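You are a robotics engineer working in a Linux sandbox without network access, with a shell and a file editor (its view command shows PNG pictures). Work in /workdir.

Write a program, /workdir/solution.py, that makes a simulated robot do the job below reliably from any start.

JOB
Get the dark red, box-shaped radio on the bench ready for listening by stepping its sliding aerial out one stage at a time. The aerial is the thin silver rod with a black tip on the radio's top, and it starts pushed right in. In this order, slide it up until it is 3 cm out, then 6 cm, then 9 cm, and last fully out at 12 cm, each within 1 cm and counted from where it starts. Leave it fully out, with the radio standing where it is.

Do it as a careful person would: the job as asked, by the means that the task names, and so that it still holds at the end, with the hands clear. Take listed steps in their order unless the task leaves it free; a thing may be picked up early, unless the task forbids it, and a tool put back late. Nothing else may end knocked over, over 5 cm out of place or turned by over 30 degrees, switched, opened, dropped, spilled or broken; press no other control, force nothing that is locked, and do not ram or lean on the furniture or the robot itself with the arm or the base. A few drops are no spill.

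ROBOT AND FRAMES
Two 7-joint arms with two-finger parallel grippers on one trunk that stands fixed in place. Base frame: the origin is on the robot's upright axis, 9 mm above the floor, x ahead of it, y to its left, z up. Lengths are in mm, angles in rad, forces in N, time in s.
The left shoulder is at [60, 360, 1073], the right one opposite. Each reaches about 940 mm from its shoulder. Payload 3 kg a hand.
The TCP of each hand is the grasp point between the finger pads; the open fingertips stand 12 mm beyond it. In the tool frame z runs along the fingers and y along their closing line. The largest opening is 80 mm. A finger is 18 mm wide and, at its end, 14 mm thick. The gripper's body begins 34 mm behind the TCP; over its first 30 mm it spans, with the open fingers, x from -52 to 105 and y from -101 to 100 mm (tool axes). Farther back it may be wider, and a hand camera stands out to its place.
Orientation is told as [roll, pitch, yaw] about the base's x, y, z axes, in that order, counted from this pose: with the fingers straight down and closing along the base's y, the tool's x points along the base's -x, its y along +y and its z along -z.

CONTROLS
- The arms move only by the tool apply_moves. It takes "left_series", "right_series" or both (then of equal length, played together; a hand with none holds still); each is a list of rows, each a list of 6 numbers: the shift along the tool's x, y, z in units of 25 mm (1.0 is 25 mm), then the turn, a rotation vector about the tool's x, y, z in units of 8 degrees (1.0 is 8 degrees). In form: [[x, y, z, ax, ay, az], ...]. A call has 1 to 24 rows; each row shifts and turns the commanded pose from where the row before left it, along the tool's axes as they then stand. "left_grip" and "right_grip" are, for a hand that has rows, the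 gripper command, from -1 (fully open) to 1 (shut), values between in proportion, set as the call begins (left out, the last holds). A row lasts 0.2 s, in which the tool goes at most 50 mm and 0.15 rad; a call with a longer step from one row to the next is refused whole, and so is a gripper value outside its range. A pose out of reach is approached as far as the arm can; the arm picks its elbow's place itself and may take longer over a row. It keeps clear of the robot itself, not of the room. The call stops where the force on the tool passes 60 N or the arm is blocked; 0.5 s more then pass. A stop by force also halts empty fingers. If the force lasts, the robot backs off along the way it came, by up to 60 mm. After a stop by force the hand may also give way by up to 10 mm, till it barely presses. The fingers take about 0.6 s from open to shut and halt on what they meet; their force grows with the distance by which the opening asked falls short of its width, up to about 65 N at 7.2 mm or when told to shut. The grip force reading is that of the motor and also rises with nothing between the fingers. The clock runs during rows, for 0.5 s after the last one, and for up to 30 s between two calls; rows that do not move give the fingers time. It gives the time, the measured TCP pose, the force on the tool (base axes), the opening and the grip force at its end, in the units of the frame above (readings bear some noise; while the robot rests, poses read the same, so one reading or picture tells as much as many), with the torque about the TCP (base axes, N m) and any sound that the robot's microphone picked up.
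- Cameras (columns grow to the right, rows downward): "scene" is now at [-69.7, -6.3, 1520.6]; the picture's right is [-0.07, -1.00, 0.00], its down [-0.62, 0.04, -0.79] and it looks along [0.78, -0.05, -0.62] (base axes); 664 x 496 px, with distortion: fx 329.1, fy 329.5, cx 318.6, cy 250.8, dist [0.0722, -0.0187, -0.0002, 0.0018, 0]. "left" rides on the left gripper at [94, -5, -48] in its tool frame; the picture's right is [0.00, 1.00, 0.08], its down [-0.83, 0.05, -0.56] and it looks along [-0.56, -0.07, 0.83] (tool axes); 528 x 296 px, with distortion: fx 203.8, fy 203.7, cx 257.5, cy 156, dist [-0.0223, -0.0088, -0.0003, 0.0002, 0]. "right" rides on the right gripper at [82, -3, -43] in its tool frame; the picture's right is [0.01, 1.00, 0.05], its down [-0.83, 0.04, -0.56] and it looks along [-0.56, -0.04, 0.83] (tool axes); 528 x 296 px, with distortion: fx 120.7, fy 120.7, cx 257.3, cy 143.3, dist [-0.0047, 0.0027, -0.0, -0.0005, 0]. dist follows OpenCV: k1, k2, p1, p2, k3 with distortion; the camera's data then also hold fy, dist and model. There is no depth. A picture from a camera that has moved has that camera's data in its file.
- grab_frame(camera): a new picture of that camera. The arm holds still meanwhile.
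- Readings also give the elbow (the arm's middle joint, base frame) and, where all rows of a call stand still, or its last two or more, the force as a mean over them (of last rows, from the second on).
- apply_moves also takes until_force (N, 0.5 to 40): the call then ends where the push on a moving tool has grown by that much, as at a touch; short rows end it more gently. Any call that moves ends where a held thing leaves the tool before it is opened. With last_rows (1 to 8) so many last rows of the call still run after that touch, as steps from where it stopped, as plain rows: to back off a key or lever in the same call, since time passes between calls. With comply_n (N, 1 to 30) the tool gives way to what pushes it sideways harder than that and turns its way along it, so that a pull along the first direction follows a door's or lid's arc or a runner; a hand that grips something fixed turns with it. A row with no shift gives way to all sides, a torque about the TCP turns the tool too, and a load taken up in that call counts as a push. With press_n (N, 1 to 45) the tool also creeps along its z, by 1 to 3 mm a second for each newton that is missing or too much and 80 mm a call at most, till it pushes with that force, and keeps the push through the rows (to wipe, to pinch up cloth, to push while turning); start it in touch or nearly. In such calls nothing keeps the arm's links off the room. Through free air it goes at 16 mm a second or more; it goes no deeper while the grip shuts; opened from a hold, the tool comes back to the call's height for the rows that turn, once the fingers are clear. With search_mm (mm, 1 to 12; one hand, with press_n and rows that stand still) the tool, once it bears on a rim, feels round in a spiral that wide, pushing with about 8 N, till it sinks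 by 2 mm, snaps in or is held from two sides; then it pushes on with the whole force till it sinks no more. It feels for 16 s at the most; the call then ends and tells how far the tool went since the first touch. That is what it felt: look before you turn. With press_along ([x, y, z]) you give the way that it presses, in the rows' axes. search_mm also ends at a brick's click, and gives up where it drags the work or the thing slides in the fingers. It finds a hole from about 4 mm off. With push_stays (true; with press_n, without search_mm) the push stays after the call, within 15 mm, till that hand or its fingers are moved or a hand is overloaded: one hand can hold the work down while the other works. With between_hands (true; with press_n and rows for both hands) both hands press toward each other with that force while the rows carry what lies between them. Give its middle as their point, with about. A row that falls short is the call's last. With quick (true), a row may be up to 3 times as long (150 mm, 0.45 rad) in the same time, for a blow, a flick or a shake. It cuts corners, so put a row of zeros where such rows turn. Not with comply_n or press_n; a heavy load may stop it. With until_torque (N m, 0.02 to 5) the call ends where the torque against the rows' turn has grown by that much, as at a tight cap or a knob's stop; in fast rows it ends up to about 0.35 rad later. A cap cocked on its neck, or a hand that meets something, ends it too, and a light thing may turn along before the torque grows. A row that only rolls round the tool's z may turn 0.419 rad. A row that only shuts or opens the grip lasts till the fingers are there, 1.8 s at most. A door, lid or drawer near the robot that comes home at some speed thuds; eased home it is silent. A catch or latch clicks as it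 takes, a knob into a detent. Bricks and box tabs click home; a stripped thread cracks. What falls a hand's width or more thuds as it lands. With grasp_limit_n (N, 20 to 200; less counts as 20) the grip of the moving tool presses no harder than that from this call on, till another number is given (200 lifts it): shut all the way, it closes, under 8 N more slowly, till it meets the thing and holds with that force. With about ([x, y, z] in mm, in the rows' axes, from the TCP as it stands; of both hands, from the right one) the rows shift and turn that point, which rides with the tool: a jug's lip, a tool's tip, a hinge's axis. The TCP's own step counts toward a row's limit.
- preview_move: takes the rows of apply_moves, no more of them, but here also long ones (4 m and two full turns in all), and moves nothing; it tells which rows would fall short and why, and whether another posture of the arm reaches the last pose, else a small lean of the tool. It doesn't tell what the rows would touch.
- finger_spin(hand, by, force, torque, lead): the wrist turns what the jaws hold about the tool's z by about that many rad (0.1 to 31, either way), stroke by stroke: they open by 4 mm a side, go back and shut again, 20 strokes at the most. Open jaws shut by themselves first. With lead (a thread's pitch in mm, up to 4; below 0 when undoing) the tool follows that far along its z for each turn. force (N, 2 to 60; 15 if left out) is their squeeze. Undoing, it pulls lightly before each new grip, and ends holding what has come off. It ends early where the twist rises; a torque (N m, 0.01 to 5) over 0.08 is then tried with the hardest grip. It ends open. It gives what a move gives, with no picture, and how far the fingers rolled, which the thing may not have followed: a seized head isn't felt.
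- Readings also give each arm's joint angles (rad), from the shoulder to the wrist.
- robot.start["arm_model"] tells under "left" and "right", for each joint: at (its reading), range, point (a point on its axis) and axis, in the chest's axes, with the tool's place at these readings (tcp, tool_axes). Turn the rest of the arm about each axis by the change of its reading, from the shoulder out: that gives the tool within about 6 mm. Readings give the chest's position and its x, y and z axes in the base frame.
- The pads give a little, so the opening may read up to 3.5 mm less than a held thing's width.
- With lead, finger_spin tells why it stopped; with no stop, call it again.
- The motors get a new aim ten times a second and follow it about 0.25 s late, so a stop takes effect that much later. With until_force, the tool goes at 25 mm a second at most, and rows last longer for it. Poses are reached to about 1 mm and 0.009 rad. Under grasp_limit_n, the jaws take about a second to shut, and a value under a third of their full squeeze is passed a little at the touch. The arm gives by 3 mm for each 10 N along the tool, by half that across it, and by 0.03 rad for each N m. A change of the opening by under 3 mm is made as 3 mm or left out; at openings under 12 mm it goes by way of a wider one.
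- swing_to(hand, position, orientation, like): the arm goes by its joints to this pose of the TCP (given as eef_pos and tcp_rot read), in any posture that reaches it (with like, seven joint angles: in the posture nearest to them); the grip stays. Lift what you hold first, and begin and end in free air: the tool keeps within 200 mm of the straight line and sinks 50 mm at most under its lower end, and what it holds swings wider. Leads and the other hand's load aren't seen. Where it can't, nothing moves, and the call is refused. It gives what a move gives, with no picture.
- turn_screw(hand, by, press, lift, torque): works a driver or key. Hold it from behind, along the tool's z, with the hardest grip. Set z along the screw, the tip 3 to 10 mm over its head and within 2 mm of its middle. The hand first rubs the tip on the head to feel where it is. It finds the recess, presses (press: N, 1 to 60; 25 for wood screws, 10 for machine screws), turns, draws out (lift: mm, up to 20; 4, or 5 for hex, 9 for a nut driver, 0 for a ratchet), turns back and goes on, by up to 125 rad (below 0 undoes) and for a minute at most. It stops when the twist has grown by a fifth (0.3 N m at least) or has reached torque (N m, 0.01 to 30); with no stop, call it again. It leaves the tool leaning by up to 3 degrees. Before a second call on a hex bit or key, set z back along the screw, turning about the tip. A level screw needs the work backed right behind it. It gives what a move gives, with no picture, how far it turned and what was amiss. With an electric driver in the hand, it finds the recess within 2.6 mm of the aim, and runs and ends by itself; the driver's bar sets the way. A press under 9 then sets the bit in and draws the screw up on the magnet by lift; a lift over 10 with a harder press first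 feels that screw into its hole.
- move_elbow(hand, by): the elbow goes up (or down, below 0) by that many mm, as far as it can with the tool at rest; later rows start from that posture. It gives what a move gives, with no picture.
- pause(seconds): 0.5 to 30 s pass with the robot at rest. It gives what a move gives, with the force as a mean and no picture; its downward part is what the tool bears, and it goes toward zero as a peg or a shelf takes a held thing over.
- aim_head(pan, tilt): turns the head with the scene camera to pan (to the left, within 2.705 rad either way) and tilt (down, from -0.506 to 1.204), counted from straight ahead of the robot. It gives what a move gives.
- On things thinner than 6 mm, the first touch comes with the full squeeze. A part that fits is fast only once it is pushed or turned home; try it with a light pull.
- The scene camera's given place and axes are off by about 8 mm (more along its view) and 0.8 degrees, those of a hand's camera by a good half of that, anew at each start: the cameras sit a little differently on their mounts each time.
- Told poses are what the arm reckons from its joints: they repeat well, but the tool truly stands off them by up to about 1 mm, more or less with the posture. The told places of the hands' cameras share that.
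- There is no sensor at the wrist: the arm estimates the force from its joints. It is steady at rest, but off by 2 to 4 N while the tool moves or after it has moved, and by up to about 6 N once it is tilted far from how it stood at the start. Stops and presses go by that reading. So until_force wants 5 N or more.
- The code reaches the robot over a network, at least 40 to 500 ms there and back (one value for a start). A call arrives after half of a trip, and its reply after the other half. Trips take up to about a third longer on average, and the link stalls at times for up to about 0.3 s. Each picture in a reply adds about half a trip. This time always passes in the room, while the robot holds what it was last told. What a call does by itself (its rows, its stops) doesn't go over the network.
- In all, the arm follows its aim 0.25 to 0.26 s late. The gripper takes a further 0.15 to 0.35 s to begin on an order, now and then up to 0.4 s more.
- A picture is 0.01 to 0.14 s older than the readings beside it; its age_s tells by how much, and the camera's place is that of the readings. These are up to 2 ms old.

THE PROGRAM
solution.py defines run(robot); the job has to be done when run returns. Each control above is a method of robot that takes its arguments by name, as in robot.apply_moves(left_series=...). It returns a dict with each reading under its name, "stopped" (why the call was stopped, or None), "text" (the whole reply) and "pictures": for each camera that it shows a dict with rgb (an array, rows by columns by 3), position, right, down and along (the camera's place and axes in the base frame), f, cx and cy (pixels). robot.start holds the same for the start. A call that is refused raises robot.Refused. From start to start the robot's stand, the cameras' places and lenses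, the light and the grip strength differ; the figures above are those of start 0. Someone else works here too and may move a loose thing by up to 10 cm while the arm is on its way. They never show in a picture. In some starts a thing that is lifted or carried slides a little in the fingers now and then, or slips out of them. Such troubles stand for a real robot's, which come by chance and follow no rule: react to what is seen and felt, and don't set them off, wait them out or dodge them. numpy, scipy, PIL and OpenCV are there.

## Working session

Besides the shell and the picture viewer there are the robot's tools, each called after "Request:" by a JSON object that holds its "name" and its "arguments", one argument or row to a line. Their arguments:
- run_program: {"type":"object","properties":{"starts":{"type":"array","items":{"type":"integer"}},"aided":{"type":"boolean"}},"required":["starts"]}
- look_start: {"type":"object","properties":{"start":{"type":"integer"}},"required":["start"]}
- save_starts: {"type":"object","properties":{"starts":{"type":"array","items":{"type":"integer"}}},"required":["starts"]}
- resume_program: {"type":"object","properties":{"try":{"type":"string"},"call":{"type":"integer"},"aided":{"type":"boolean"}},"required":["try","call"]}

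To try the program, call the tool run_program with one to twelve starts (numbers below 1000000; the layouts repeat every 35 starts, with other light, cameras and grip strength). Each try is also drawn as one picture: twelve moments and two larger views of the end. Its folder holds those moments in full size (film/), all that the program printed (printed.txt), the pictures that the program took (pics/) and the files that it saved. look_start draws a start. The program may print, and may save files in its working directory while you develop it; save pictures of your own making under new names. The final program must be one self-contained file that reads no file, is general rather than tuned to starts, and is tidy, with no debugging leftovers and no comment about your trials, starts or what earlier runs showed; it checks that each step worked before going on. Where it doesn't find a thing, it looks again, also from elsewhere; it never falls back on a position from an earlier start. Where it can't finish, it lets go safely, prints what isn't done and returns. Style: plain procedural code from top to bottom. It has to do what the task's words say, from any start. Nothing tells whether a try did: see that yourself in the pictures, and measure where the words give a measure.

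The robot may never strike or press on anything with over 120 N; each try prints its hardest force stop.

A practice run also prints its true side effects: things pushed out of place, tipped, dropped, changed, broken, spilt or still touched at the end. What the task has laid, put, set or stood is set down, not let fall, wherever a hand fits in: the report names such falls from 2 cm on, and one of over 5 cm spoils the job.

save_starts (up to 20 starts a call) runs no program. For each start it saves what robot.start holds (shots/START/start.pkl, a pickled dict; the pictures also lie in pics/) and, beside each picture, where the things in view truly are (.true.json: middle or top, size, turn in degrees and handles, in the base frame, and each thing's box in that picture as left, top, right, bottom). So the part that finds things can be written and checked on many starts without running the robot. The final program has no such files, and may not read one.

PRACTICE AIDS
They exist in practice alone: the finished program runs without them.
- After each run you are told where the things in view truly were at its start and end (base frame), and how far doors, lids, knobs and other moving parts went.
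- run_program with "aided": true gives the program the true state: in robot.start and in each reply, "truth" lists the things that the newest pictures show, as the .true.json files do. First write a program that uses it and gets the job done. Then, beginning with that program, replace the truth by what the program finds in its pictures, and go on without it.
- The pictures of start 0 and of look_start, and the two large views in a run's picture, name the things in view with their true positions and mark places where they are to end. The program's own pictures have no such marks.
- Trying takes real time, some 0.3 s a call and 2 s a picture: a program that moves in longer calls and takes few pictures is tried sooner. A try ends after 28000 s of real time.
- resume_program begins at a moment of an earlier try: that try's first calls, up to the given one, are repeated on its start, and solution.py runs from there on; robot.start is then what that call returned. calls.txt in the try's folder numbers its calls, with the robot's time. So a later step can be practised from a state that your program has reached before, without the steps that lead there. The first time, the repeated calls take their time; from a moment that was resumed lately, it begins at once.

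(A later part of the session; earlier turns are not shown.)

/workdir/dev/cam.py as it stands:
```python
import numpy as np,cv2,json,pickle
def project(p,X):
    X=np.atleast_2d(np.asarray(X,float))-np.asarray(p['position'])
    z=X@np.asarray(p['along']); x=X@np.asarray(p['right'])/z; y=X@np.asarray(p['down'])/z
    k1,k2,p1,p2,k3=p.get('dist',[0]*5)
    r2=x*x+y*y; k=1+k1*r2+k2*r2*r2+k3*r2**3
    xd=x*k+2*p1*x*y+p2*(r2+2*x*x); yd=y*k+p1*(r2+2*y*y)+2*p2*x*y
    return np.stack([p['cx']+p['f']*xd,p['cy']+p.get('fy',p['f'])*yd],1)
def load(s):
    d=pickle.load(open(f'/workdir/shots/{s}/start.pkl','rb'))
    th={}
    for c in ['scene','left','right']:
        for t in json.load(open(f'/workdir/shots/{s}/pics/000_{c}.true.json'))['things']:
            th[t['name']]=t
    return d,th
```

View /workdir/dev/crops_scene.png

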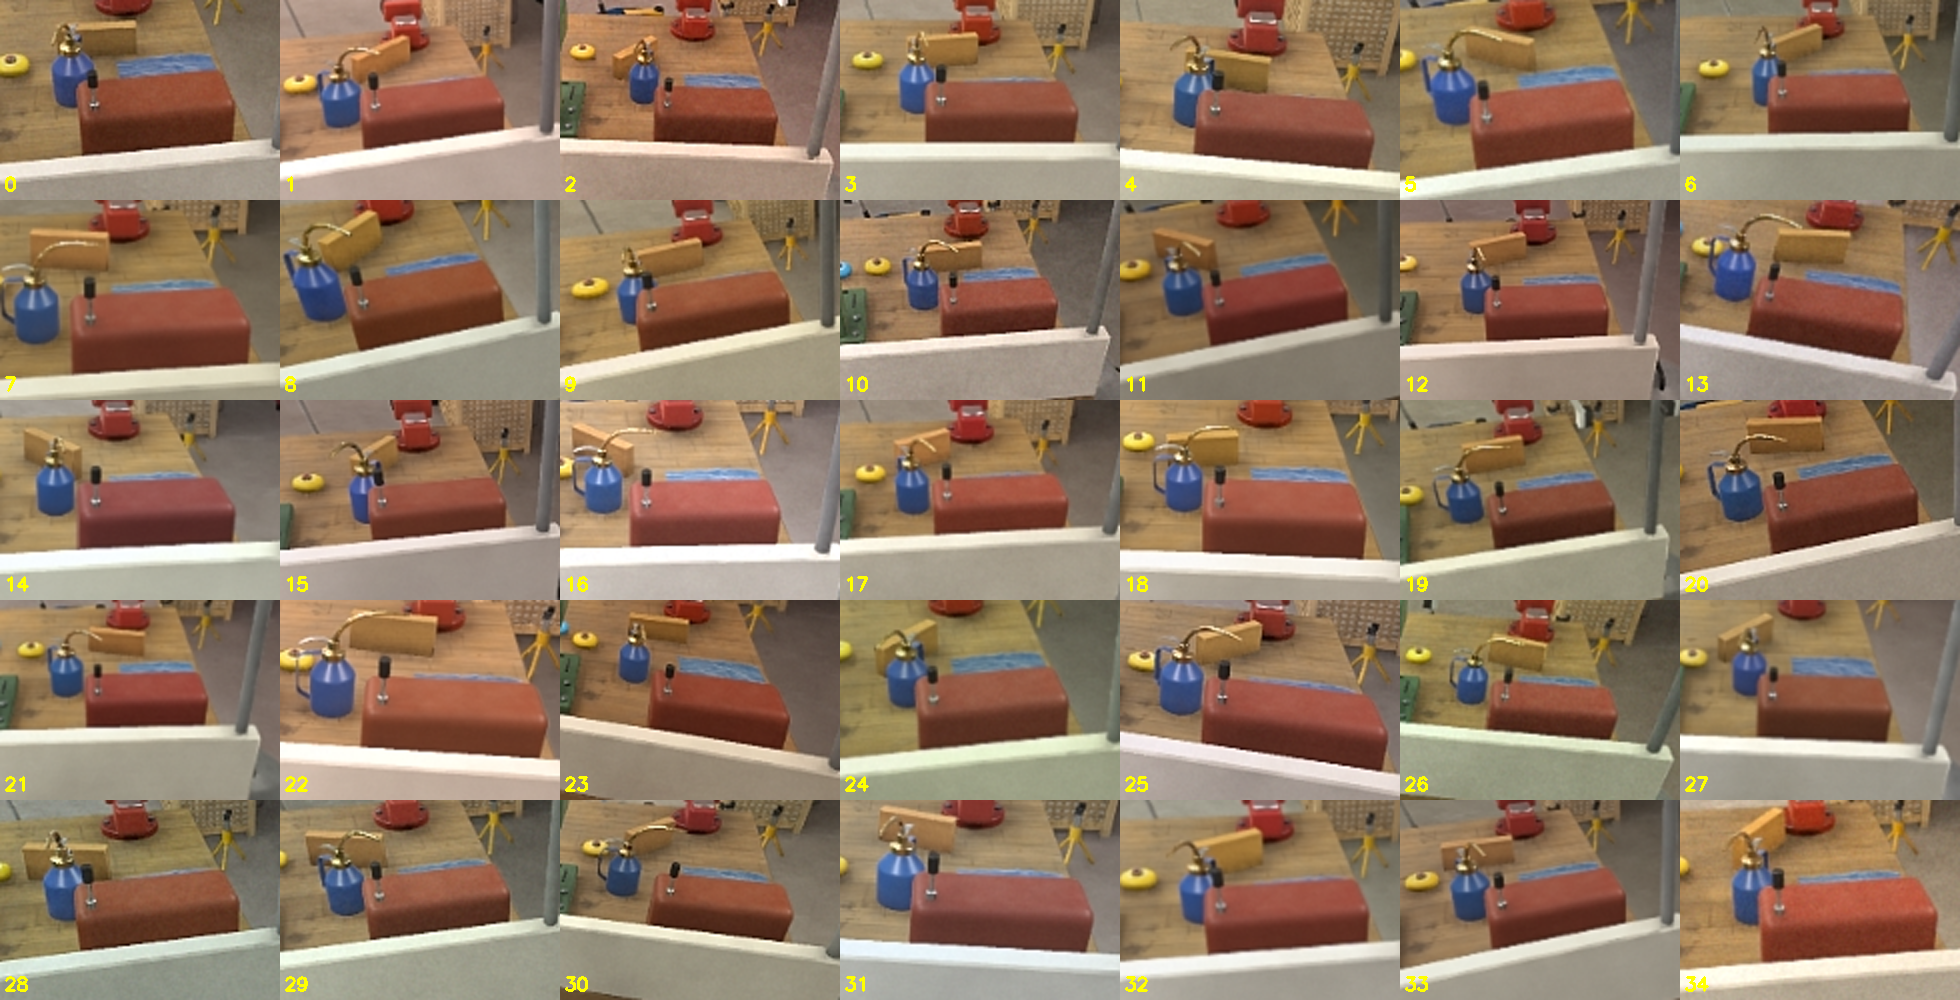

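View /workdir/dev/crops_left.png

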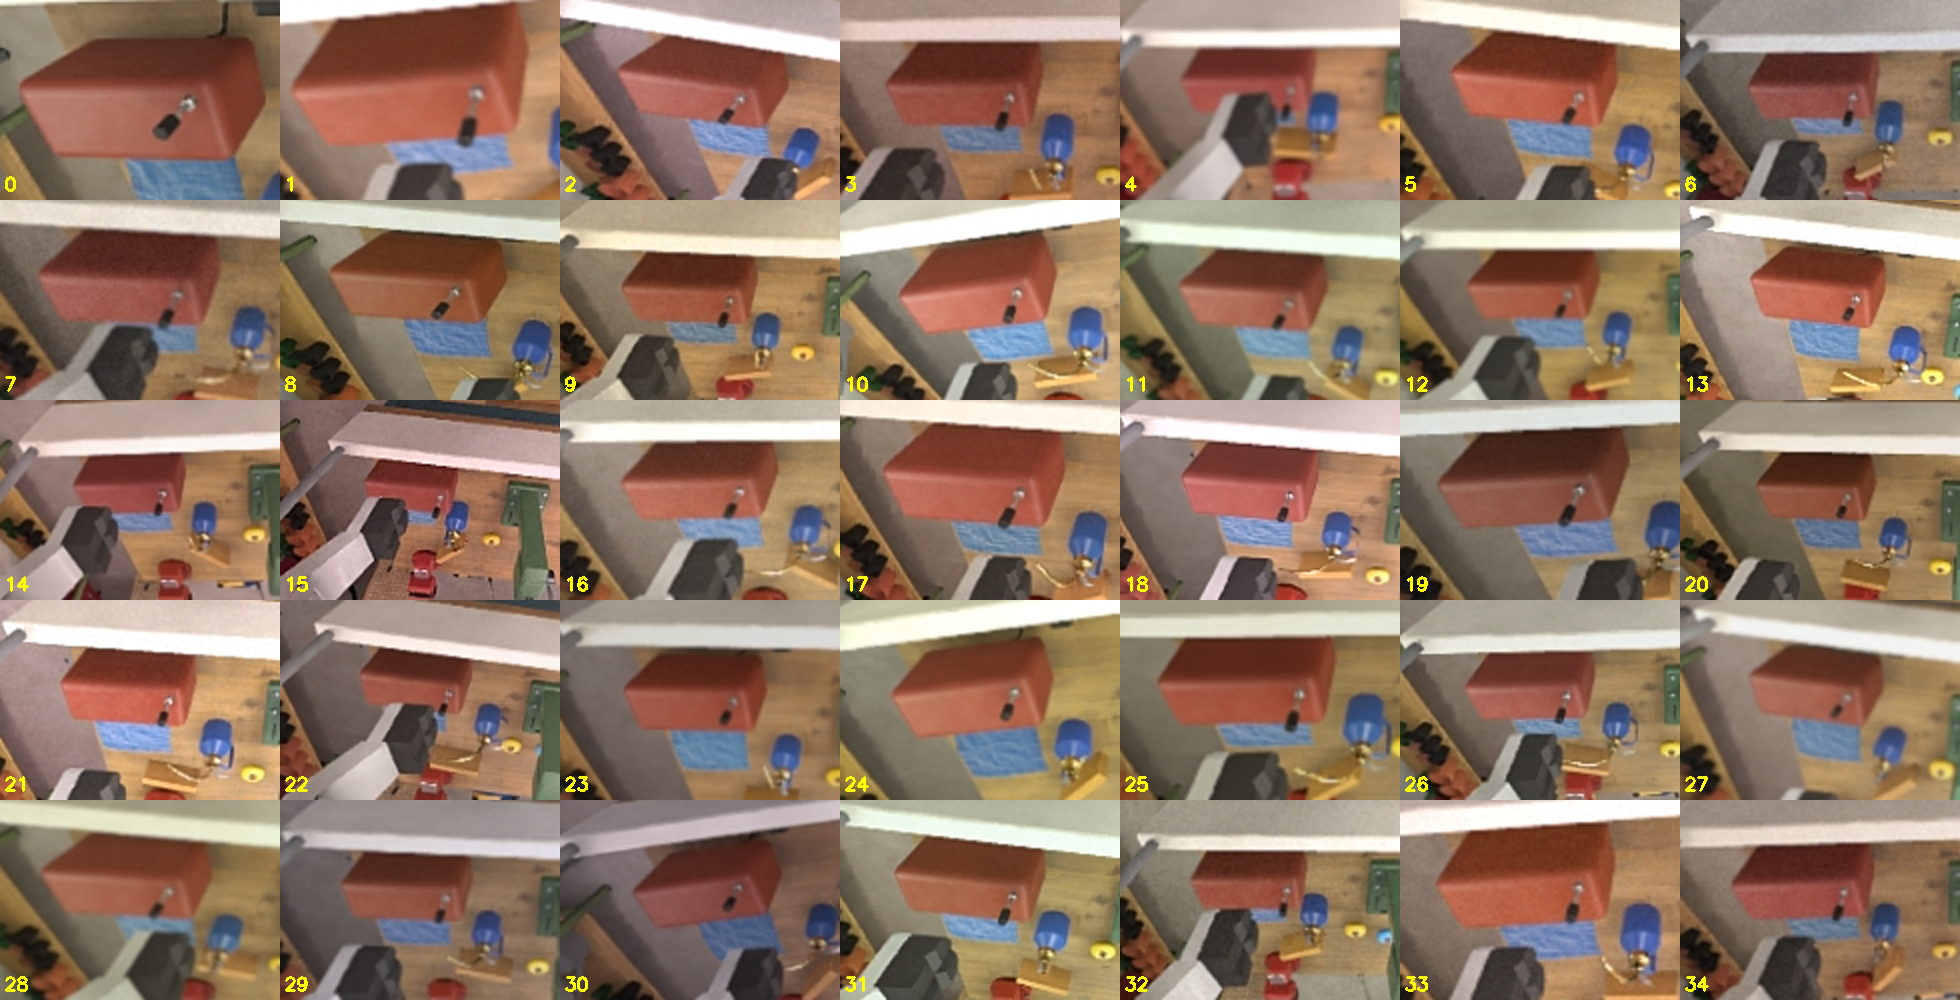

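```bash
cd /workdir; cat > solution.py <<'E'
import numpy as np, pickle
from scipy.spatial.transform import Rotation as Rot
R0=np.diag([-1.,1,-1])
def pose(r): return np.array(r['left_eef_pos']), Rot.from_euler('xyz',r['left_tcp_rot']).as_matrix()@R0
def show(tag,r):
    print(tag,r['time'],r['stopped'],r['left_eef_pos'],r['left_tcp_rot'],'F',r['left_contact_force'],'T',r['left_wrist_torque'],'w',r['left_gripper_width'],r['left_gripper_force'],'q',r['left_joint angles'],'e',r['left_elbow'],list(r.get('pictures',{})),[ (t['now'],t['handles']) for t in r.get('truth',[]) if t['name']=='radio aerial'])
def rows(r,P,R,step=30,turn=.12):
    p,Q=pose(r)
    rv=Rot.from_matrix(Q.T@R).as_rotvec()
    n=int(max(1,np.ceil(np.linalg.norm(P-p)/step),np.ceil(np.linalg.norm(rv)/turn)))
    out=[]
    for i in range(n):
        Qi=Q@Rot.from_rotvec(rv*i/n).as_matrix()
        out.append([*(Qi.T@(P-p)/n/25),*(np.degrees(rv)/n/8)])
    return [[float(x) for x in o] for o in out]
def go(robot,r,P,R,step=30,**k):
    rs=rows(r,P,R,step)
    for i in range(0,len(rs),24): r=robot.apply_moves(left_series=rs[i:i+24],**k)
    return r
def frame(yaw,tilt):
    h=np.array([np.cos(yaw),np.sin(yaw),0]);u=np.array([0,0,1.])
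    z=h*np.sin(tilt)-u*np.cos(tilt); x=h*np.cos(tilt)+u*np.sin(tilt)
    return np.stack([x,np.cross(z,x),z],1)
def run(robot):
    r=robot.start
    print(r['truth'])
    tip=np.array([t for t in r['truth'] if t['name']=='radio aerial'][0]['handles'][0])
    yaw=np.arctan2(tip[1]-360,tip[0]-60)
    R=frame(yaw,np.radians(48))
    P=tip-R[:,2]*150+[0,0,60]
    r=robot.swing_to(hand='left',position=P.tolist(),orientation=Rot.from_matrix(R@R0).as_euler('xyz').tolist())
    show('swing',r); print(r['text'])
    g=robot.grab_frame(camera='left'); print(g.keys(),g['text'])
    robot.grab_frame(camera='scene')
    for d in (120,60,30):
        r=go(robot,r,tip-R[:,2]*d,R); show('near',r)
        robot.grab_frame(camera='left')
    print(r['text'])
    r=go(robot,r,tip,R,10,left_grip=0.0); show('at',r)
    for c in ('left','right','scene'): robot.grab_frame(camera=c)
    r=robot.apply_moves(left_series=[[0]*6]*6,left_grip=1.0,grasp_limit_n=40); show('shut',r)
    robot.grab_frame(camera='left')
    up=R.T@[0,0,1.]
    for k in range(3):
        r=robot.apply_moves(left_series=[[*(up*5/25),0,0,0]]*6,until_force=25); show('up',r)
        r=robot.pause(seconds=1.5); show('pause',r)
        g=robot.grab_frame(camera='left'); print([ (t['now'],t['handles']) for t in g.get('truth',[]) if t['name']=='radio aerial'])
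    r=robot.apply_moves(left_series=[[*(up*2/25),0,0,0]]*22,until_force=10); show('up',r); print(r['text'])
    r=robot.pause(seconds=1.5); show('pause',r)
    for c in ('left','right','scene'): g=robot.grab_frame(camera=c);print([ (t['now'],t['handles']) for t in g.get('truth',[]) if t['name']=='radio aerial'])
    r=robot.apply_moves(left_series=[[0]*6]*4,left_grip=-1.0); show('open',r)
    r=robot.apply_moves(left_series=[[0,0,-1,0,0,0]]*3); show('back',r)
    for c in ('left','right','scene'): g=robot.grab_frame(camera=c);print([ (t['now'],t['handles']) for t in g.get('truth',[]) if t['name']=='radio aerial'])
E
```

```text
(no output)
```

Request:
{"name": "run_program", "arguments": {
  "starts": [0],
  "aided": true
}}

```text
start 0: the program ran to its end; ended at 36 s after 34 calls; force stops 0; side effects: none; picture: runs/004_start0/film.png
truly, at the start (base frame, mm): radio aerial middle [696.0, -5.0, 983.0], slid to -0.0 (shut 0.0, open 115.0); arbor press lever middle [863.0, 309.0, 1190.0], turned to -0.0 degrees (shut 0.0, open 100.0); arbor press ram middle [897.0, 255.0, 1052.0], slid to 0.0 (shut 0.0, open 57.0); radio plug middle [604.0, 73.0, 912.0], turned 92.0 degrees; measuring jug middle [683.0, 401.0, 896.0], turned 102.0 degrees
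truly, at the end (base frame, mm): radio aerial middle [687.0, 8.0, 1097.0], slid to 113.7 (shut 0.0, open 115.0); radio plug middle [604.0, 73.0, 912.0], turned 92.0 degrees; radio middle [725.0, -80.0, 908.0], turned 93.0 degrees; arbor press lever middle [863.0, 309.0, 1190.0], turned to -0.0 degrees (shut 0.0, open 100.0); radio cord middle [627.0, 30.0, 843.0]; arbor press ram middle [897.0, 255.0, 1052.0], slid to 0.0 (shut 0.0, open 57.0); oil can middle [911.0, 35.0, 923.0], turned -11.0 degrees
truly, parts that move: radio aerial slides from 0 (shut) to 115 (open) mm: -0 at the start, -0 to 114.5 on the way, 113.7 at the end; arbor press lever turns from 0 (shut) to 100 (open) degrees: -0 at the start, -0 to -0 on the way, -0 at the end; arbor press ram slides from 0 (shut) to 57 (open) mm: 0 at the start, 0 to 0 on the way, 0 at the end; skate wheel bearing slides from 0 (shut) to 7 (open) mm: 0 at the start, 0 to 0 on the way, 0 at the end
14.7] [0.004, 0.835, 2.616] F [-3.7, 1.7, -4.4] T [-0.35, -0.02, -0.28] w 14.1 35.8 q [0.611, 0.278, -0.082, 1.941, 0.143, 0.091, -3.264] e [200.2, 269.9, 1353.9] [] [(88.8, [[697.0, -5.0, 1114.0]])]
[(88.8, [[697.0, -5.0, 1114.0]])]
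up 30.1 stopped in row 21 (left hand): the force on the tool changed by as much as was asked; the commanded pose now lies on the row's line, as far along as the tool got [698.1, -4.2, 1150.4] [-0.016, 0.836, 2.613] F [-2.3, 1.7, -4.7] T [0.23, 0.19, 0.03] w 14.1 36.5 q [0.646, 0.237, -0.129, 1.902, 0.063, 0.168, -3.187] e [189.1, 276.0, 1361.0] [] [(114.5, [[698.0, -4.0, 1149.0]])]
time: 30.1
left_eef_pos: [698.1, -4.2, 1150.4]
left_tcp_rot: [-0.016, 0.836, 2.613]
left_contact_force: [-2.3, 1.7, -4.7]
left_wrist_torque: [0.23, 0.19, 0.03]
left_gripper_width: 14.1
left_gripper_force: 36.5
left_joint angles: [0.646, 0.237, -0.129, 1.902, 0.063, 0.168, -3.187]
left_elbow: [189.1, 276.0, 1361.0]
right_eef_pos: [446.4, -189.4, 1372.2]
right_tcp_rot: [0.0, 0.0, 0.0]
right_contact_force: [0.2, 0.4, -0.7]
right_wrist_torque: [-0.01, -0.01, -0.08]
right_gripper_width: 79.9
right_gripper_force: 0.0
right_joint angles: [0.216, -0.305, 0.15, 1.607, 0.047, 1.836, 0.372]
right_elbow: [41.2, -351.9, 1399.1]
left joints allow a turn about the tool's z of: [1.222, -5.934]
chest position: [-0.1, -0.1, 1073.0]
chest axes: [[1.0, 0.0, 0.0], [0.0, 1.0, -0.0001], [0.0, 0.0001, 1.0]]
head pan, tilt: [-0.066, 0.665]
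stopped in row 21 (left hand): the force on the tool changed by as much as was asked; the commanded pose now lies on the row's line, as far along as the tool got
pause 32.2 None [698.0, -4.2, 1150.4] [-0.015, 0.836, 2.615] F [-2.3, 2.2, -3.8] T [0.18, 0.15, 0.04] w 14.1 35.7 q [0.646, 0.237, -0.129, 1.902, 0.063, 0.168, -3.187] e [189.1, 276.0, 1361.0] [] [(114.5, [[698.0, -4.0, 1149.0]])]
[(114.5, [[698.0, -4.0, 1149.0]])]
[(114.5, [[698.0, -4.0, 1149.0]])]
[(114.5, [[698.0, -4.0, 1149.0]])]
open 34.6 None [697.5, -5.4, 1149.0] [-0.005, 0.838, 2.616] F [-0.7, -0.7, 2.4] T [0.06, 0.19, 0.06] w 79.9 0.0 q [0.63, 0.239, -0.11, 1.904, 0.086, 0.162, -3.208] e [189.9, 276.1, 1361.0] [] [(113.7, [[687.0, 8.0, 1139.0]])]
back 35.8 None [649.9, 22.1, 1198.6] [-0.005, 0.838, 2.616] F [-2.1, -1.2, 0.6] T [0.1, 0.01, -0.11] w 79.9 0.0 q [0.648, 0.028, -0.127, 2.053, 0.003, 0.225, -3.147] e [137.9, 314.1, 1387.0] [] [(113.7, [[687.0, 8.0, 1139.0]])]
[(113.7, [[687.0, 8.0, 1139.0]])]
[(113.7, [[687.0, 8.0, 1139.0]])]
[(113.7, [[687.0, 8.0, 1139.0]])]
```

```bash
cd /workdir/runs/004_start0; ls . pics film; grep -v '^right_\|^chest\|^head\|^left_\|^time' printed.txt | cut -c1-420; cat calls.txt | cut -c1-150
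```

```text
.:
calls.txt
film
film.png
pics
printed.txt
solution.py

film:
00_0s.png
01_5s.png
02_5s.png
03_10s.png
04_10s.png
05_17s.png
06_17s.png
07_23s.png
08_30s.png
09_32s.png
10_36s.png
11_36s.png

pics:
000_left.json
000_left.png
000_right.json
000_right.png
000_scene.json
000_scene.png
003_left.json
003_left.png
004_scene.json
004_scene.png
006_left.json
006_left.png
008_left.json
008_left.png
010_left.json
010_left.png
012_left.json
012_left.png
013_right.json
013_right.png
015_scene.json
015_scene.png
017_left.json
017_left.png
021_left.json
021_left.png
024_left.json
024_left.png
028_left.json
028_left.png
032_left.json
032_left.png
033_right.json
033_right.png
034_scene.json
034_scene.png
037_left.json
037_left.png
038_right.json
038_right.png
039_scene.json
039_scene.png
[{'name': 'radio aerial', 'centre': [696.0, -5.0, 983.0], 'handles': [[696.0, -5.0, 1025.0]], 'moves': 'slides', 'axis': [0.0, 0.0, 1.0], 'now': -0.0, 'shut_open': [0.0, 115.0]}, {'name': 'arbor press lever', 'centre': [863.0, 309.0, 1190.0], 'handles': [[863.0, 312.0, 1272.0]], 'moves': 'turns', 'axis': [-0.04, 1.0, 0.0], 'pivot': [864.0, 288.0, 1053.0], 'now': -0.0, 'shut_open': [0.0, 100.0]}, {'name': 'arbor press
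swing 5.1 None [599.2, 50.9, 1185.4] [0.005, 0.836, 2.623] F [-0.6, 1.1, 1.4] T [-0.07, 0.26, -0.14] w 79.9 0.0 q [1.031, -0.147, -0.522, 2.264, -0.236, 0.171, -2.965] e [108.1, 359.9, 1396.0] [] [(-0.0, [[696.0, -5.0, 1025.0]])]
dict_keys(['stopped', 'text', 'taken', 'truth', 'pictures']) taken
near 6.5 None [618.4, 39.5, 1105.5] [-0.007, 0.84, 2.613] F [-3.4, -0.2, 1.0] T [-0.08, -0.08, 0.17] w 79.9 0.1 q [1.059, 0.054, -0.51, 2.285, 0.218, -0.03, -3.325] e [138.9, 301.9, 1385.0] [] [(-0.0, [[696.0, -5.0, 1025.0]])]
near 7.7 None [658.3, 17.4, 1064.6] [0.005, 0.839, 2.628] F [-1.1, -0.2, 2.0] T [-0.04, 0.11, 0.03] w 79.9 0.0 q [0.693, 0.243, -0.11, 2.129, 0.463, -0.073, -3.534] e [185.0, 267.0, 1359.9] [] [(-0.0, [[696.0, -5.0, 1025.0]])]
near 8.7 None [675.4, 4.9, 1045.2] [0.002, 0.838, 2.624] F [-2.5, -1.5, 0.3] T [0.04, -0.03, -0.01] w 79.9 0.1 q [0.609, 0.325, -0.037, 2.068, 0.346, -0.094, -3.44] e [208.8, 259.9, 1346.0] [] [(-0.0, [[696.0, -5.0, 1025.0]])]
left joints allow a turn about the tool's z of: [1.571, -6.283]
at 10.2 None [696.8, -4.1, 1025.9] [0.0, 0.838, 2.62] F [-2.1, 0.7, 3.7] T [-0.05, 0.28, -0.11] w 40.0 0.2 q [0.552, 0.415, 0.002, 1.988, 0.222, -0.101, -3.342] e [232.9, 254.1, 1329.1] [] [(-0.0, [[696.0, -5.0, 1025.0]])]
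shut 13.4 None [696.1, -4.9, 1025.4] [0.002, 0.838, 2.616] F [-4.9, -1.3, 3.4] T [-0.25, 0.06, -0.33] w 14.1 36.3 q [0.539, 0.415, 0.016, 1.99, 0.22, -0.103, -3.348] e [233.9, 254.9, 1329.0] [] [(-0.0, [[696.0, -4.0, 1025.0]])]
up 15.3 None [697.2, -4.6, 1053.7] [0.004, 0.832, 2.618] F [-2.7, 0.7, -4.7] T [-0.09, 0.2, -0.15] w 14.1 35.7 q [0.569, 0.367, -0.023, 1.977, 0.201, -0.037, -3.321] e [221.0, 258.9, 1338.1] [] [(27.9, [[697.0, -4.0, 1053.0]])]
pause 17.3 None [697.1, -4.6, 1053.8] [0.002, 0.834, 2.616] F [-3.1, 1.9, -4.3] T [0.0, 0.23, -0.11] w 14.1 36.2 q [0.567, 0.367, -0.023, 1.979, 0.201, -0.038, -3.323] e [222.0, 259.0, 1338.1] [] [(28.0, [[697.0, -4.0, 1053.0]])]
[(28.0, [[697.0, -4.0, 1053.0]])]
up 19.2 None [696.6, -4.7, 1084.6] [0.0, 0.836, 2.616] F [-2.8, 0.3, -4.2] T [0.09, 0.07, -0.11] w 14.1 36.1 q [0.6, 0.318, -0.065, 1.965, 0.171, 0.023, -3.288] e [209.2, 263.9, 1346.9] [] [(58.9, [[696.0, -4.0, 1084.0]])]
pause 21.3 None [696.7, -4.7, 1084.8] [0.002, 0.836, 2.616] F [-2.8, -0.2, -3.7] T [0.03, 0.07, -0.24] w 14.1 36.5 q [0.597, 0.318, -0.061, 1.965, 0.171, 0.024, -3.29] e [209.1, 265.0, 1347.1] [] [(59.1, [[696.0, -4.0, 1084.0]])]
[(59.1, [[696.0, -4.0, 1084.0]])]
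up 23.1 None [697.3, -4.8, 1114.7] [0.004, 0.835, 2.616] F [-3.8, 1.1, -5.2] T [-0.08, 0.07, -0.06] w 14.1 36.2 q [0.613, 0.278, -0.084, 1.939, 0.141, 0.093, -3.26] e [200.2, 269.9, 1353.9] [] [(88.8, [[697.0, -4.0, 1114.0]])]
pause 25.2 None [697.0, -4.9, 1114.7] [0.004, 0.835, 2.616] F [-3.7, 1.7, -4.4] T [-0.35, -0.02, -0.28] w 14.1 35.8 q [0.611, 0.278, -0.082, 1.941, 0.143, 0.091, -3.264] e [200.2, 269.9, 1353.9] [] [(88.8, [[697.0, -5.0, 1114.0]])]
[(88.8, [[697.0, -5.0, 1114.0]])]
up 30.1 stopped in row 21 (left hand): the force on the tool changed by as much as was asked; the commanded pose now lies on the row's line, as far along as the tool got [698.1, -4.2, 1150.4] [-0.016, 0.836, 2.613] F [-2.3, 1.7, -4.7] T [0.23, 0.19, 0.03] w 14.1 36.5 q [0.646, 0.237, -0.129, 1.902, 0.063, 0.168, -3.187] e [189.1, 276.0, 1361.0] [] [(114.5, [[698.0, -4.0, 1149.0]])]
left joints allow a turn about the tool's z of: [1.222, -5.934]
stopped in row 21 (left hand): the force on the tool changed by as much as was asked; the commanded pose now lies on the row's line, as far along as the tool got
pause 32.2 None [698.0, -4.2, 1150.4] [-0.015, 0.836, 2.615] F [-2.3, 2.2, -3.8] T [0.18, 0.15, 0.04] w 14.1 35.7 q [0.646, 0.237, -0.129, 1.902, 0.063, 0.168, -3.187] e [189.1, 276.0, 1361.0] [] [(114.5, [[698.0, -4.0, 1149.0]])]
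[(114.5, [[698.0, -4.0, 1149.0]])]
[(114.5, [[698.0, -4.0, 1149.0]])]
[(114.5, [[698.0, -4.0, 1149.0]])]
open 34.6 None [697.5, -5.4, 1149.0] [-0.005, 0.838, 2.616] F [-0.7, -0.7, 2.4] T [0.06, 0.19, 0.06] w 79.9 0.0 q [0.63, 0.239, -0.11, 1.904, 0.086, 0.162, -3.208] e [189.9, 276.1, 1361.0] [] [(113.7, [[687.0, 8.0, 1139.0]])]
back 35.8 None [649.9, 22.1, 1198.6] [-0.005, 0.838, 2.616] F [-2.1, -1.2, 0.6] T [0.1, 0.01, -0.11] w 79.9 0.0 q [0.648, 0.028, -0.127, 2.053, 0.003, 0.225, -3.147] e [137.9, 314.1, 1387.0] [] [(113.7, [[687.0, 8.0, 1139.0]])]
[(113.7, [[687.0, 8.0, 1139.0]])]
[(113.7, [[687.0, 8.0, 1139.0]])]
[(113.7, [[687.0, 8.0, 1139.0]])]
1 5.1 s swing_to
2 5.1 s grab_frame
3 5.2 s grab_frame
4 6.5 s apply_moves
5 6.5 s grab_frame
6 7.7 s apply_moves
7 7.8 s grab_frame
8 8.7 s apply_moves
9 8.7 s grab_frame
10 10.2 s apply_moves
11 10.2 s grab_frame
12 10.3 s grab_frame
13 10.4 s grab_frame
14 13.4 s apply_moves
15 13.5 s grab_frame
16 15.3 s apply_moves
17 17.3 s pause
18 17.4 s grab_frame
19 19.2 s apply_moves
20 21.3 s pause
21 21.4 s grab_frame
22 23.1 s apply_moves
23 25.2 s pause
24 25.3 s grab_frame
25 30.1 s apply_moves
26 32.2 s pause
27 32.2 s grab_frame
28 32.3 s grab_frame
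29 32.4 s grab_frame
30 34.6 s apply_moves
31 35.8 s apply_moves
32 35.9 s grab_frame
33 36.0 s grab_frame
34 36.1 s grab_frame
```

View /workdir/runs/004_start0/film.png

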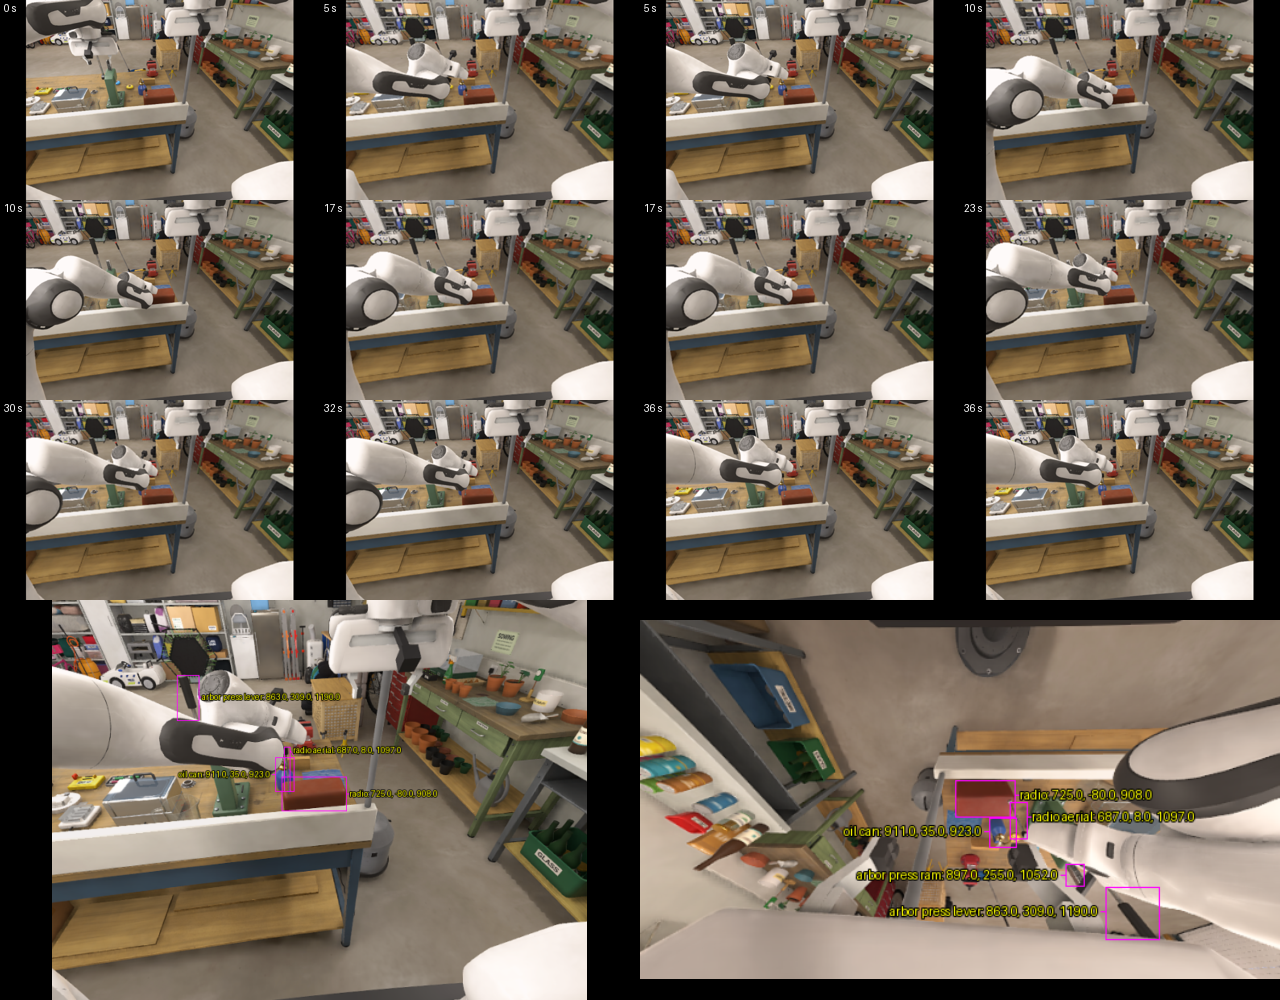

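```bash
cd /workdir; cat > dev/sheet.py <<'E'
import sys,glob,cv2,numpy as np
out,cols,scale=sys.argv[1],int(sys.argv[2]),float(sys.argv[3])
fs=sys.argv[4:]
ims=[]
for f in fs:
    im=cv2.imread(f); im=cv2.resize(im,None,fx=scale,fy=scale,interpolation=cv2.INTER_AREA if scale<1 else cv2.INTER_CUBIC)
    if ims: im=cv2.resize(im,ims[0].shape[1::-1])
    cv2.putText(im,'/'.join(f.split('/')[-3::2]),(4,14),0,.45,(0,255,255),1); ims.append(im)
while len(ims)%cols: ims.append(ims[0]*0)
cv2.imwrite(out,np.vstack([np.hstack(ims[i:i+cols]) for i in range(0,len(ims),cols)]))
E
python3 dev/sheet.py dev/a.png 3 1 runs/004_start0/pics/*_left.png
```

```text
(no output)
```

View /workdir/dev/a.png

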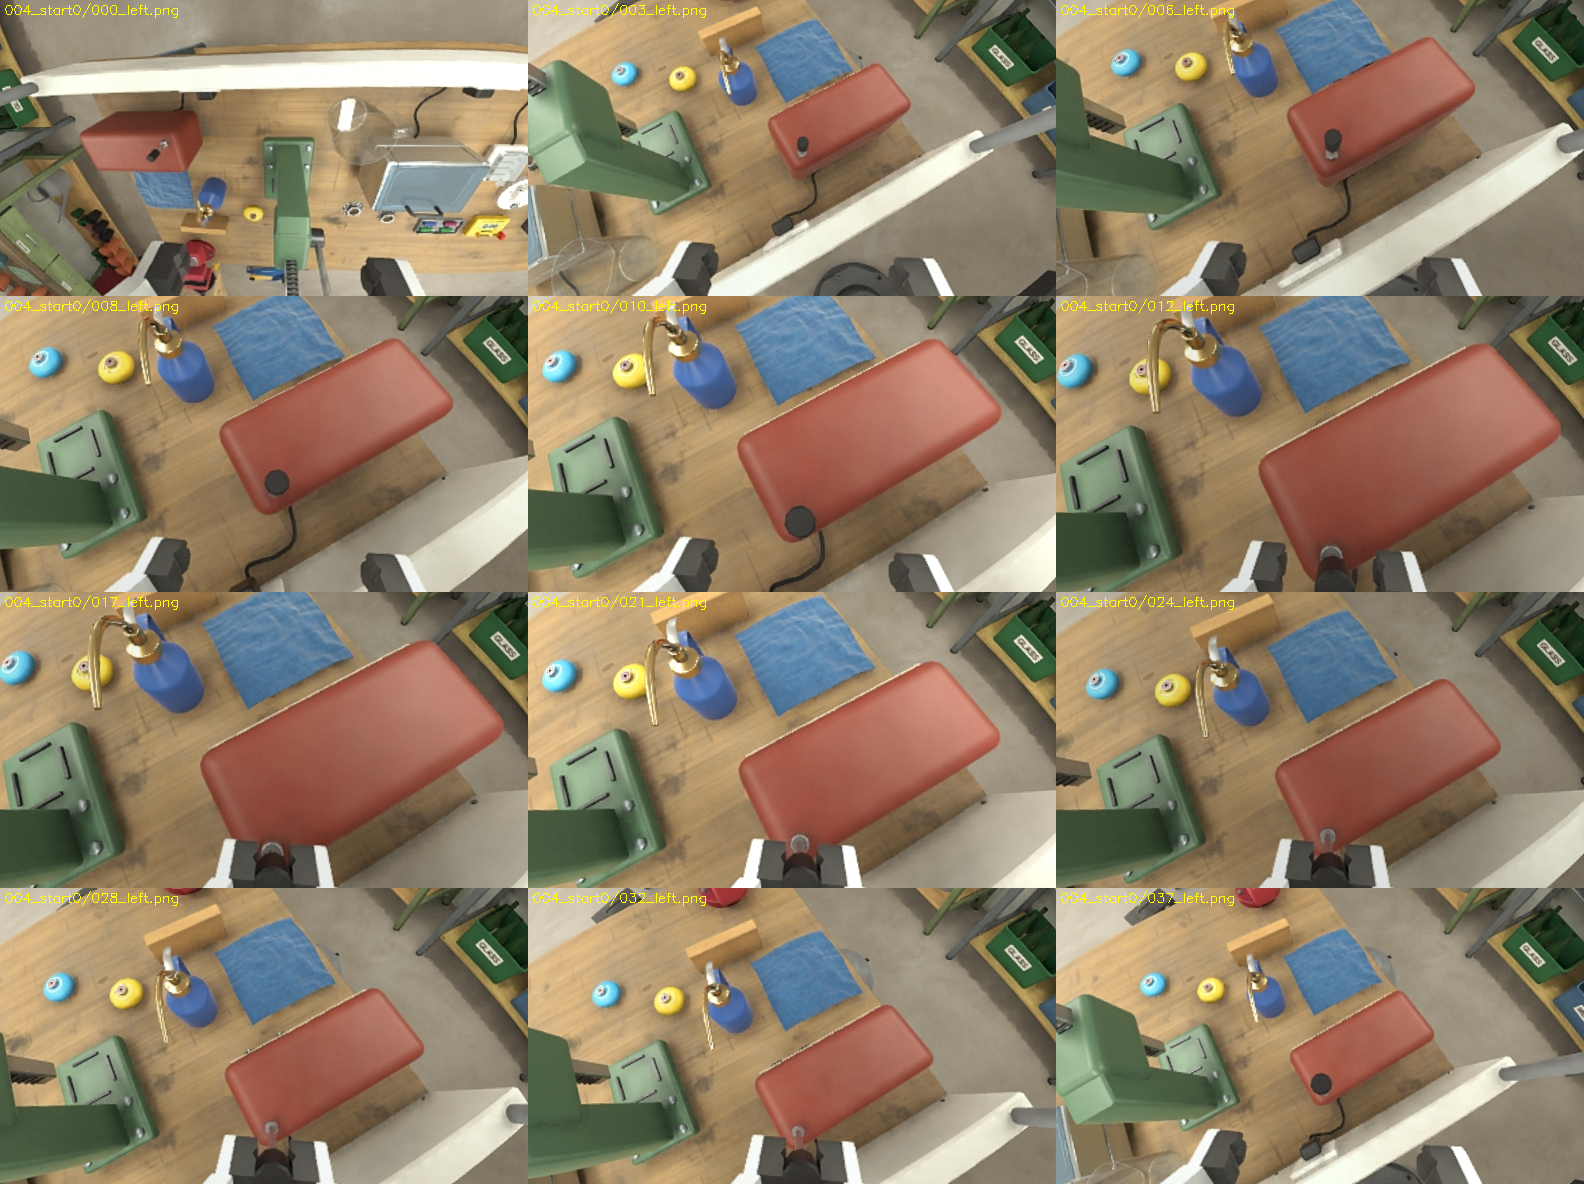

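```bash
cd /workdir/dev; cat > mounts.py <<'E'
from cam import *
from scipy.spatial.transform import Rotation as Rot
R0=np.diag([-1.,1,-1])
np.set_printoptions(precision=2,suppress=True,linewidth=200)
for s in range(35):
    d,th=load(s); p=d['pictures']['left']
    P=np.array(d['left_eef_pos']);R=Rot.from_euler('xyz',d['left_tcp_rot']).as_matrix()@R0
    print(s,(R.T@(p['position']-P)).round(),R.T@p['along'],p['f'],project(p,P)[0].round())
def ray(p,uv):
    K=np.array([[p['f'],0,p['cx']],[0,p['fy'],p['cy']],[0,0,1]])
    x,y=cv2.undistortPoints(np.array([[uv]],float),K,np.array(p['dist'],float))[0,0]
    v=np.array(p['along'])+x*np.array(p['right'])+y*np.array(p['down']); return np.array(p['position']),v/np.linalg.norm(v)
def tri(rs):
    A=sum(np.eye(3)-np.outer(v,v) for o,v in rs);b=sum((np.eye(3)-np.outer(v,v))@o for o,v in rs);return np.linalg.solve(A,b)
J=lambda n: json.load(open(f'../runs/004_start0/pics/{n}.json'))
print('pole foot',tri([ray(J('000_scene'),(393,257)),ray(J('000_left'),(33,88)),ray(J('003_left'),(977-528,144)),ray(J('006_left'),(1567-1056,141))]))
print(J('006_left'))
E
python3 mounts.py
cd ..; python3 - <<'E'
s=open('solution.py').read()
s=s[:s.index('def run')]+'''
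def aer(r): return [t for t in r['truth'] if t['name']=='radio aerial'][0]
def run(robot):
    r=robot.start
    tip=np.array(aer(r)['handles'][0])
    p,Q=pose(r); mount=Q.T@(r['pictures']['left']['position']-p)
    yaw=np.arctan2(tip[1]-360,tip[0]-60)
    log=[]
    def view(r,cam,dy,tilt):
        R=frame(yaw+np.radians(dy),np.radians(tilt))
        r=go(robot,r,tip+cam-R@mount,R); show('view',r)
        if 'short' in r['text'] or r['stopped']: print(r['text'])
        print('   err',pose(r)[0]-(tip+cam-R@mount))
        g=robot.grab_frame(camera='left')
        log.append((pose(r),g['pictures']['left'],g['truth']))
        return r
    away=np.array([-.35,.94,0]);U=np.array([0,0,1.])
    r=view(r,np.array([-70,-20,250.]),0,40)
    r=view(r,away*20+U*140,0,20)
    r=view(r,away*20+U*140,-45,35)
    r=view(r,away*70+U*130,-45,35)
    r=view(r,away*20+U*140,15,45)
    r=view(r,np.array([-60,40,140.]),0,62)
    r=view(r,away*85+U*130,0,45)
    r=view(r,away*15+U*130,0,45)
    R=frame(yaw,np.radians(45))
    tip=np.array(aer(r)['handles'][0])
    r=go(robot,r,tip,R,10,left_grip=0.0); show('at',r)
    r=robot.apply_moves(left_series=[[0]*6]*2,left_grip=1.0,grasp_limit_n=30); show('shut',r)
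    up=R.T@[0,0,1.]
    full=aer(r)['shut_open'][1]
    for k in range(3):
        r=robot.apply_moves(left_series=[[*(up*(full-8)/18/25),0,0,0]]*6+[[0]*6]*3); show('up',r)
    for k in range(12):
        r=robot.apply_moves(left_series=[[*(up*1.5/25),0,0,0]]+[[0]*6]*3); show('step',r)
    for k in range(8):
        r=robot.apply_moves(left_series=[[*(-up*1.5/25),0,0,0]]+[[0]*6]*3); show('down',r)
    r=robot.apply_moves(left_series=[[0]*6]*4,left_grip=-1.0); show('open',r)
    r=robot.apply_moves(left_series=[[*(up*5/25),0,0,0]]*3+[[0]*6]*3); show('freeup',r)
    tip=np.array(aer(r)['handles'][0])
    r=view(r,away*15+U*130,0,45)
    r=view(r,away*85+U*130,0,45)
    print([t for t in r['truth'] if t['name']=='radio'])
    pickle.dump(log,open('log.pkl','wb'))
'''
open('solution.py','w').write(s)
E
```

```text
0 [ 95.  -5. -48.] [-0.56 -0.07  0.83] 203.8 [278. 270.]
1 [ 92.  -0. -46.] [-0.51 -0.04  0.86] 225.2 [289. 290.]
2 [ 87.   0. -46.] [-0.6   0.04  0.8 ] 146.0 [246. 213.]
3 [ 85.   4. -46.] [-0.5  -0.06  0.86] 155.9 [279. 240.]
4 [ 92.  -1. -45.] [-0.5   0.04  0.87] 149.8 [266. 257.]
5 [ 89.   3. -47.] [-0.61 -0.02  0.79] 159.2 [253. 221.]
6 [ 90.   4. -46.] [-0.51 -0.03  0.86] 146.7 [270. 238.]
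7 [ 89.   6. -48.] [-0.58  0.02  0.81] 151.2 [242. 220.]
8 [ 90.  -4. -44.] [-0.53  0.04  0.85] 145.7 [265. 233.]
9 [ 85.   3. -44.] [-0.61  0.05  0.79] 140.9 [264. 212.]
10 [ 89.   1. -47.] [-0.56 -0.01  0.83] 151.0 [282. 233.]
11 [ 89.  -5. -46.] [-0.59 -0.03  0.8 ] 143.2 [272. 216.]
12 [ 86.   2. -46.] [-0.57  0.04  0.82] 145.4 [268. 217.]
13 [ 85.  -1. -45.] [-0.54 -0.02  0.84] 134.0 [275. 226.]
14 [ 84.   0. -47.] [-0.63 -0.06  0.77] 140.6 [270. 203.]
15 [ 87.  -2. -49.] [-0.5  -0.05  0.87] 112.4 [275. 214.]
16 [ 84.   2. -44.] [-0.51  0.05  0.86] 166.6 [248. 252.]
17 [ 92.  -0. -45.] [-0.53 -0.    0.85] 155.7 [261. 239.]
18 [ 94.  -7. -48.] [-0.57 -0.02  0.82] 158.6 [282. 242.]
19 [ 92.  -6. -47.] [-0.5   0.04  0.86] 183.4 [277. 274.]
20 [ 89.   5. -45.] [-0.63 -0.05  0.77] 150.7 [247. 213.]
21 [ 96.   2. -49.] [-0.53  0.04  0.85] 158.6 [246. 249.]
22 [ 92.  -0. -48.] [-0.54 -0.03  0.84] 138.3 [257. 233.]
23 [ 88.   2. -46.] [-0.55  0.07  0.83] 152.4 [248. 225.]
24 [ 93.  -1. -47.] [-0.54 -0.04  0.84] 169.5 [276. 242.]
25 [ 90.  -0. -46.] [-0.55 -0.01  0.84] 193.8 [270. 258.]
26 [ 91.  -2. -48.] [-0.54 -0.04  0.84] 137.8 [265. 225.]
27 [ 95.   6. -49.] [-0.51 -0.05  0.86] 152.3 [241. 242.]
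28 [ 85.  -5. -43.] [-0.6   0.06  0.8 ] 127.7 [273. 210.]
29 [ 95.   1. -49.] [-0.57  0.04  0.82] 154.8 [252. 236.]
30 [ 86.  -2. -49.] [-0.51  0.05  0.86] 151.6 [266. 241.]
31 [ 87.   5. -44.] [-0.6 -0.   0.8] 150.5 [256. 224.]
32 [ 91.   1. -44.] [-0.53 -0.06  0.85] 132.3 [272. 232.]
33 [ 90.   3. -44.] [-0.62 -0.04  0.78] 203.3 [283. 254.]
34 [ 92.  -5. -48.] [-0.61 -0.01  0.79] 147.2 [259. 216.]
pole foot [ 584.28 -246.5   982.57]
{'position': [645.0, 29.8, 1207.8], 'right': [-0.4452, -0.8934, -0.0601], 'down': [-0.8612, 0.4456, -0.2445], 'along': [0.2453, -0.0571, -0.9677], 'f': 203.8, 'cx': 257.5, 'cy': 156.0, 'fy': 203.7, 'dist': [-0.0223, -0.0088, -0.0003, 0.0002, 0], 'model': 'radial', 'age_s': 0.037}
```

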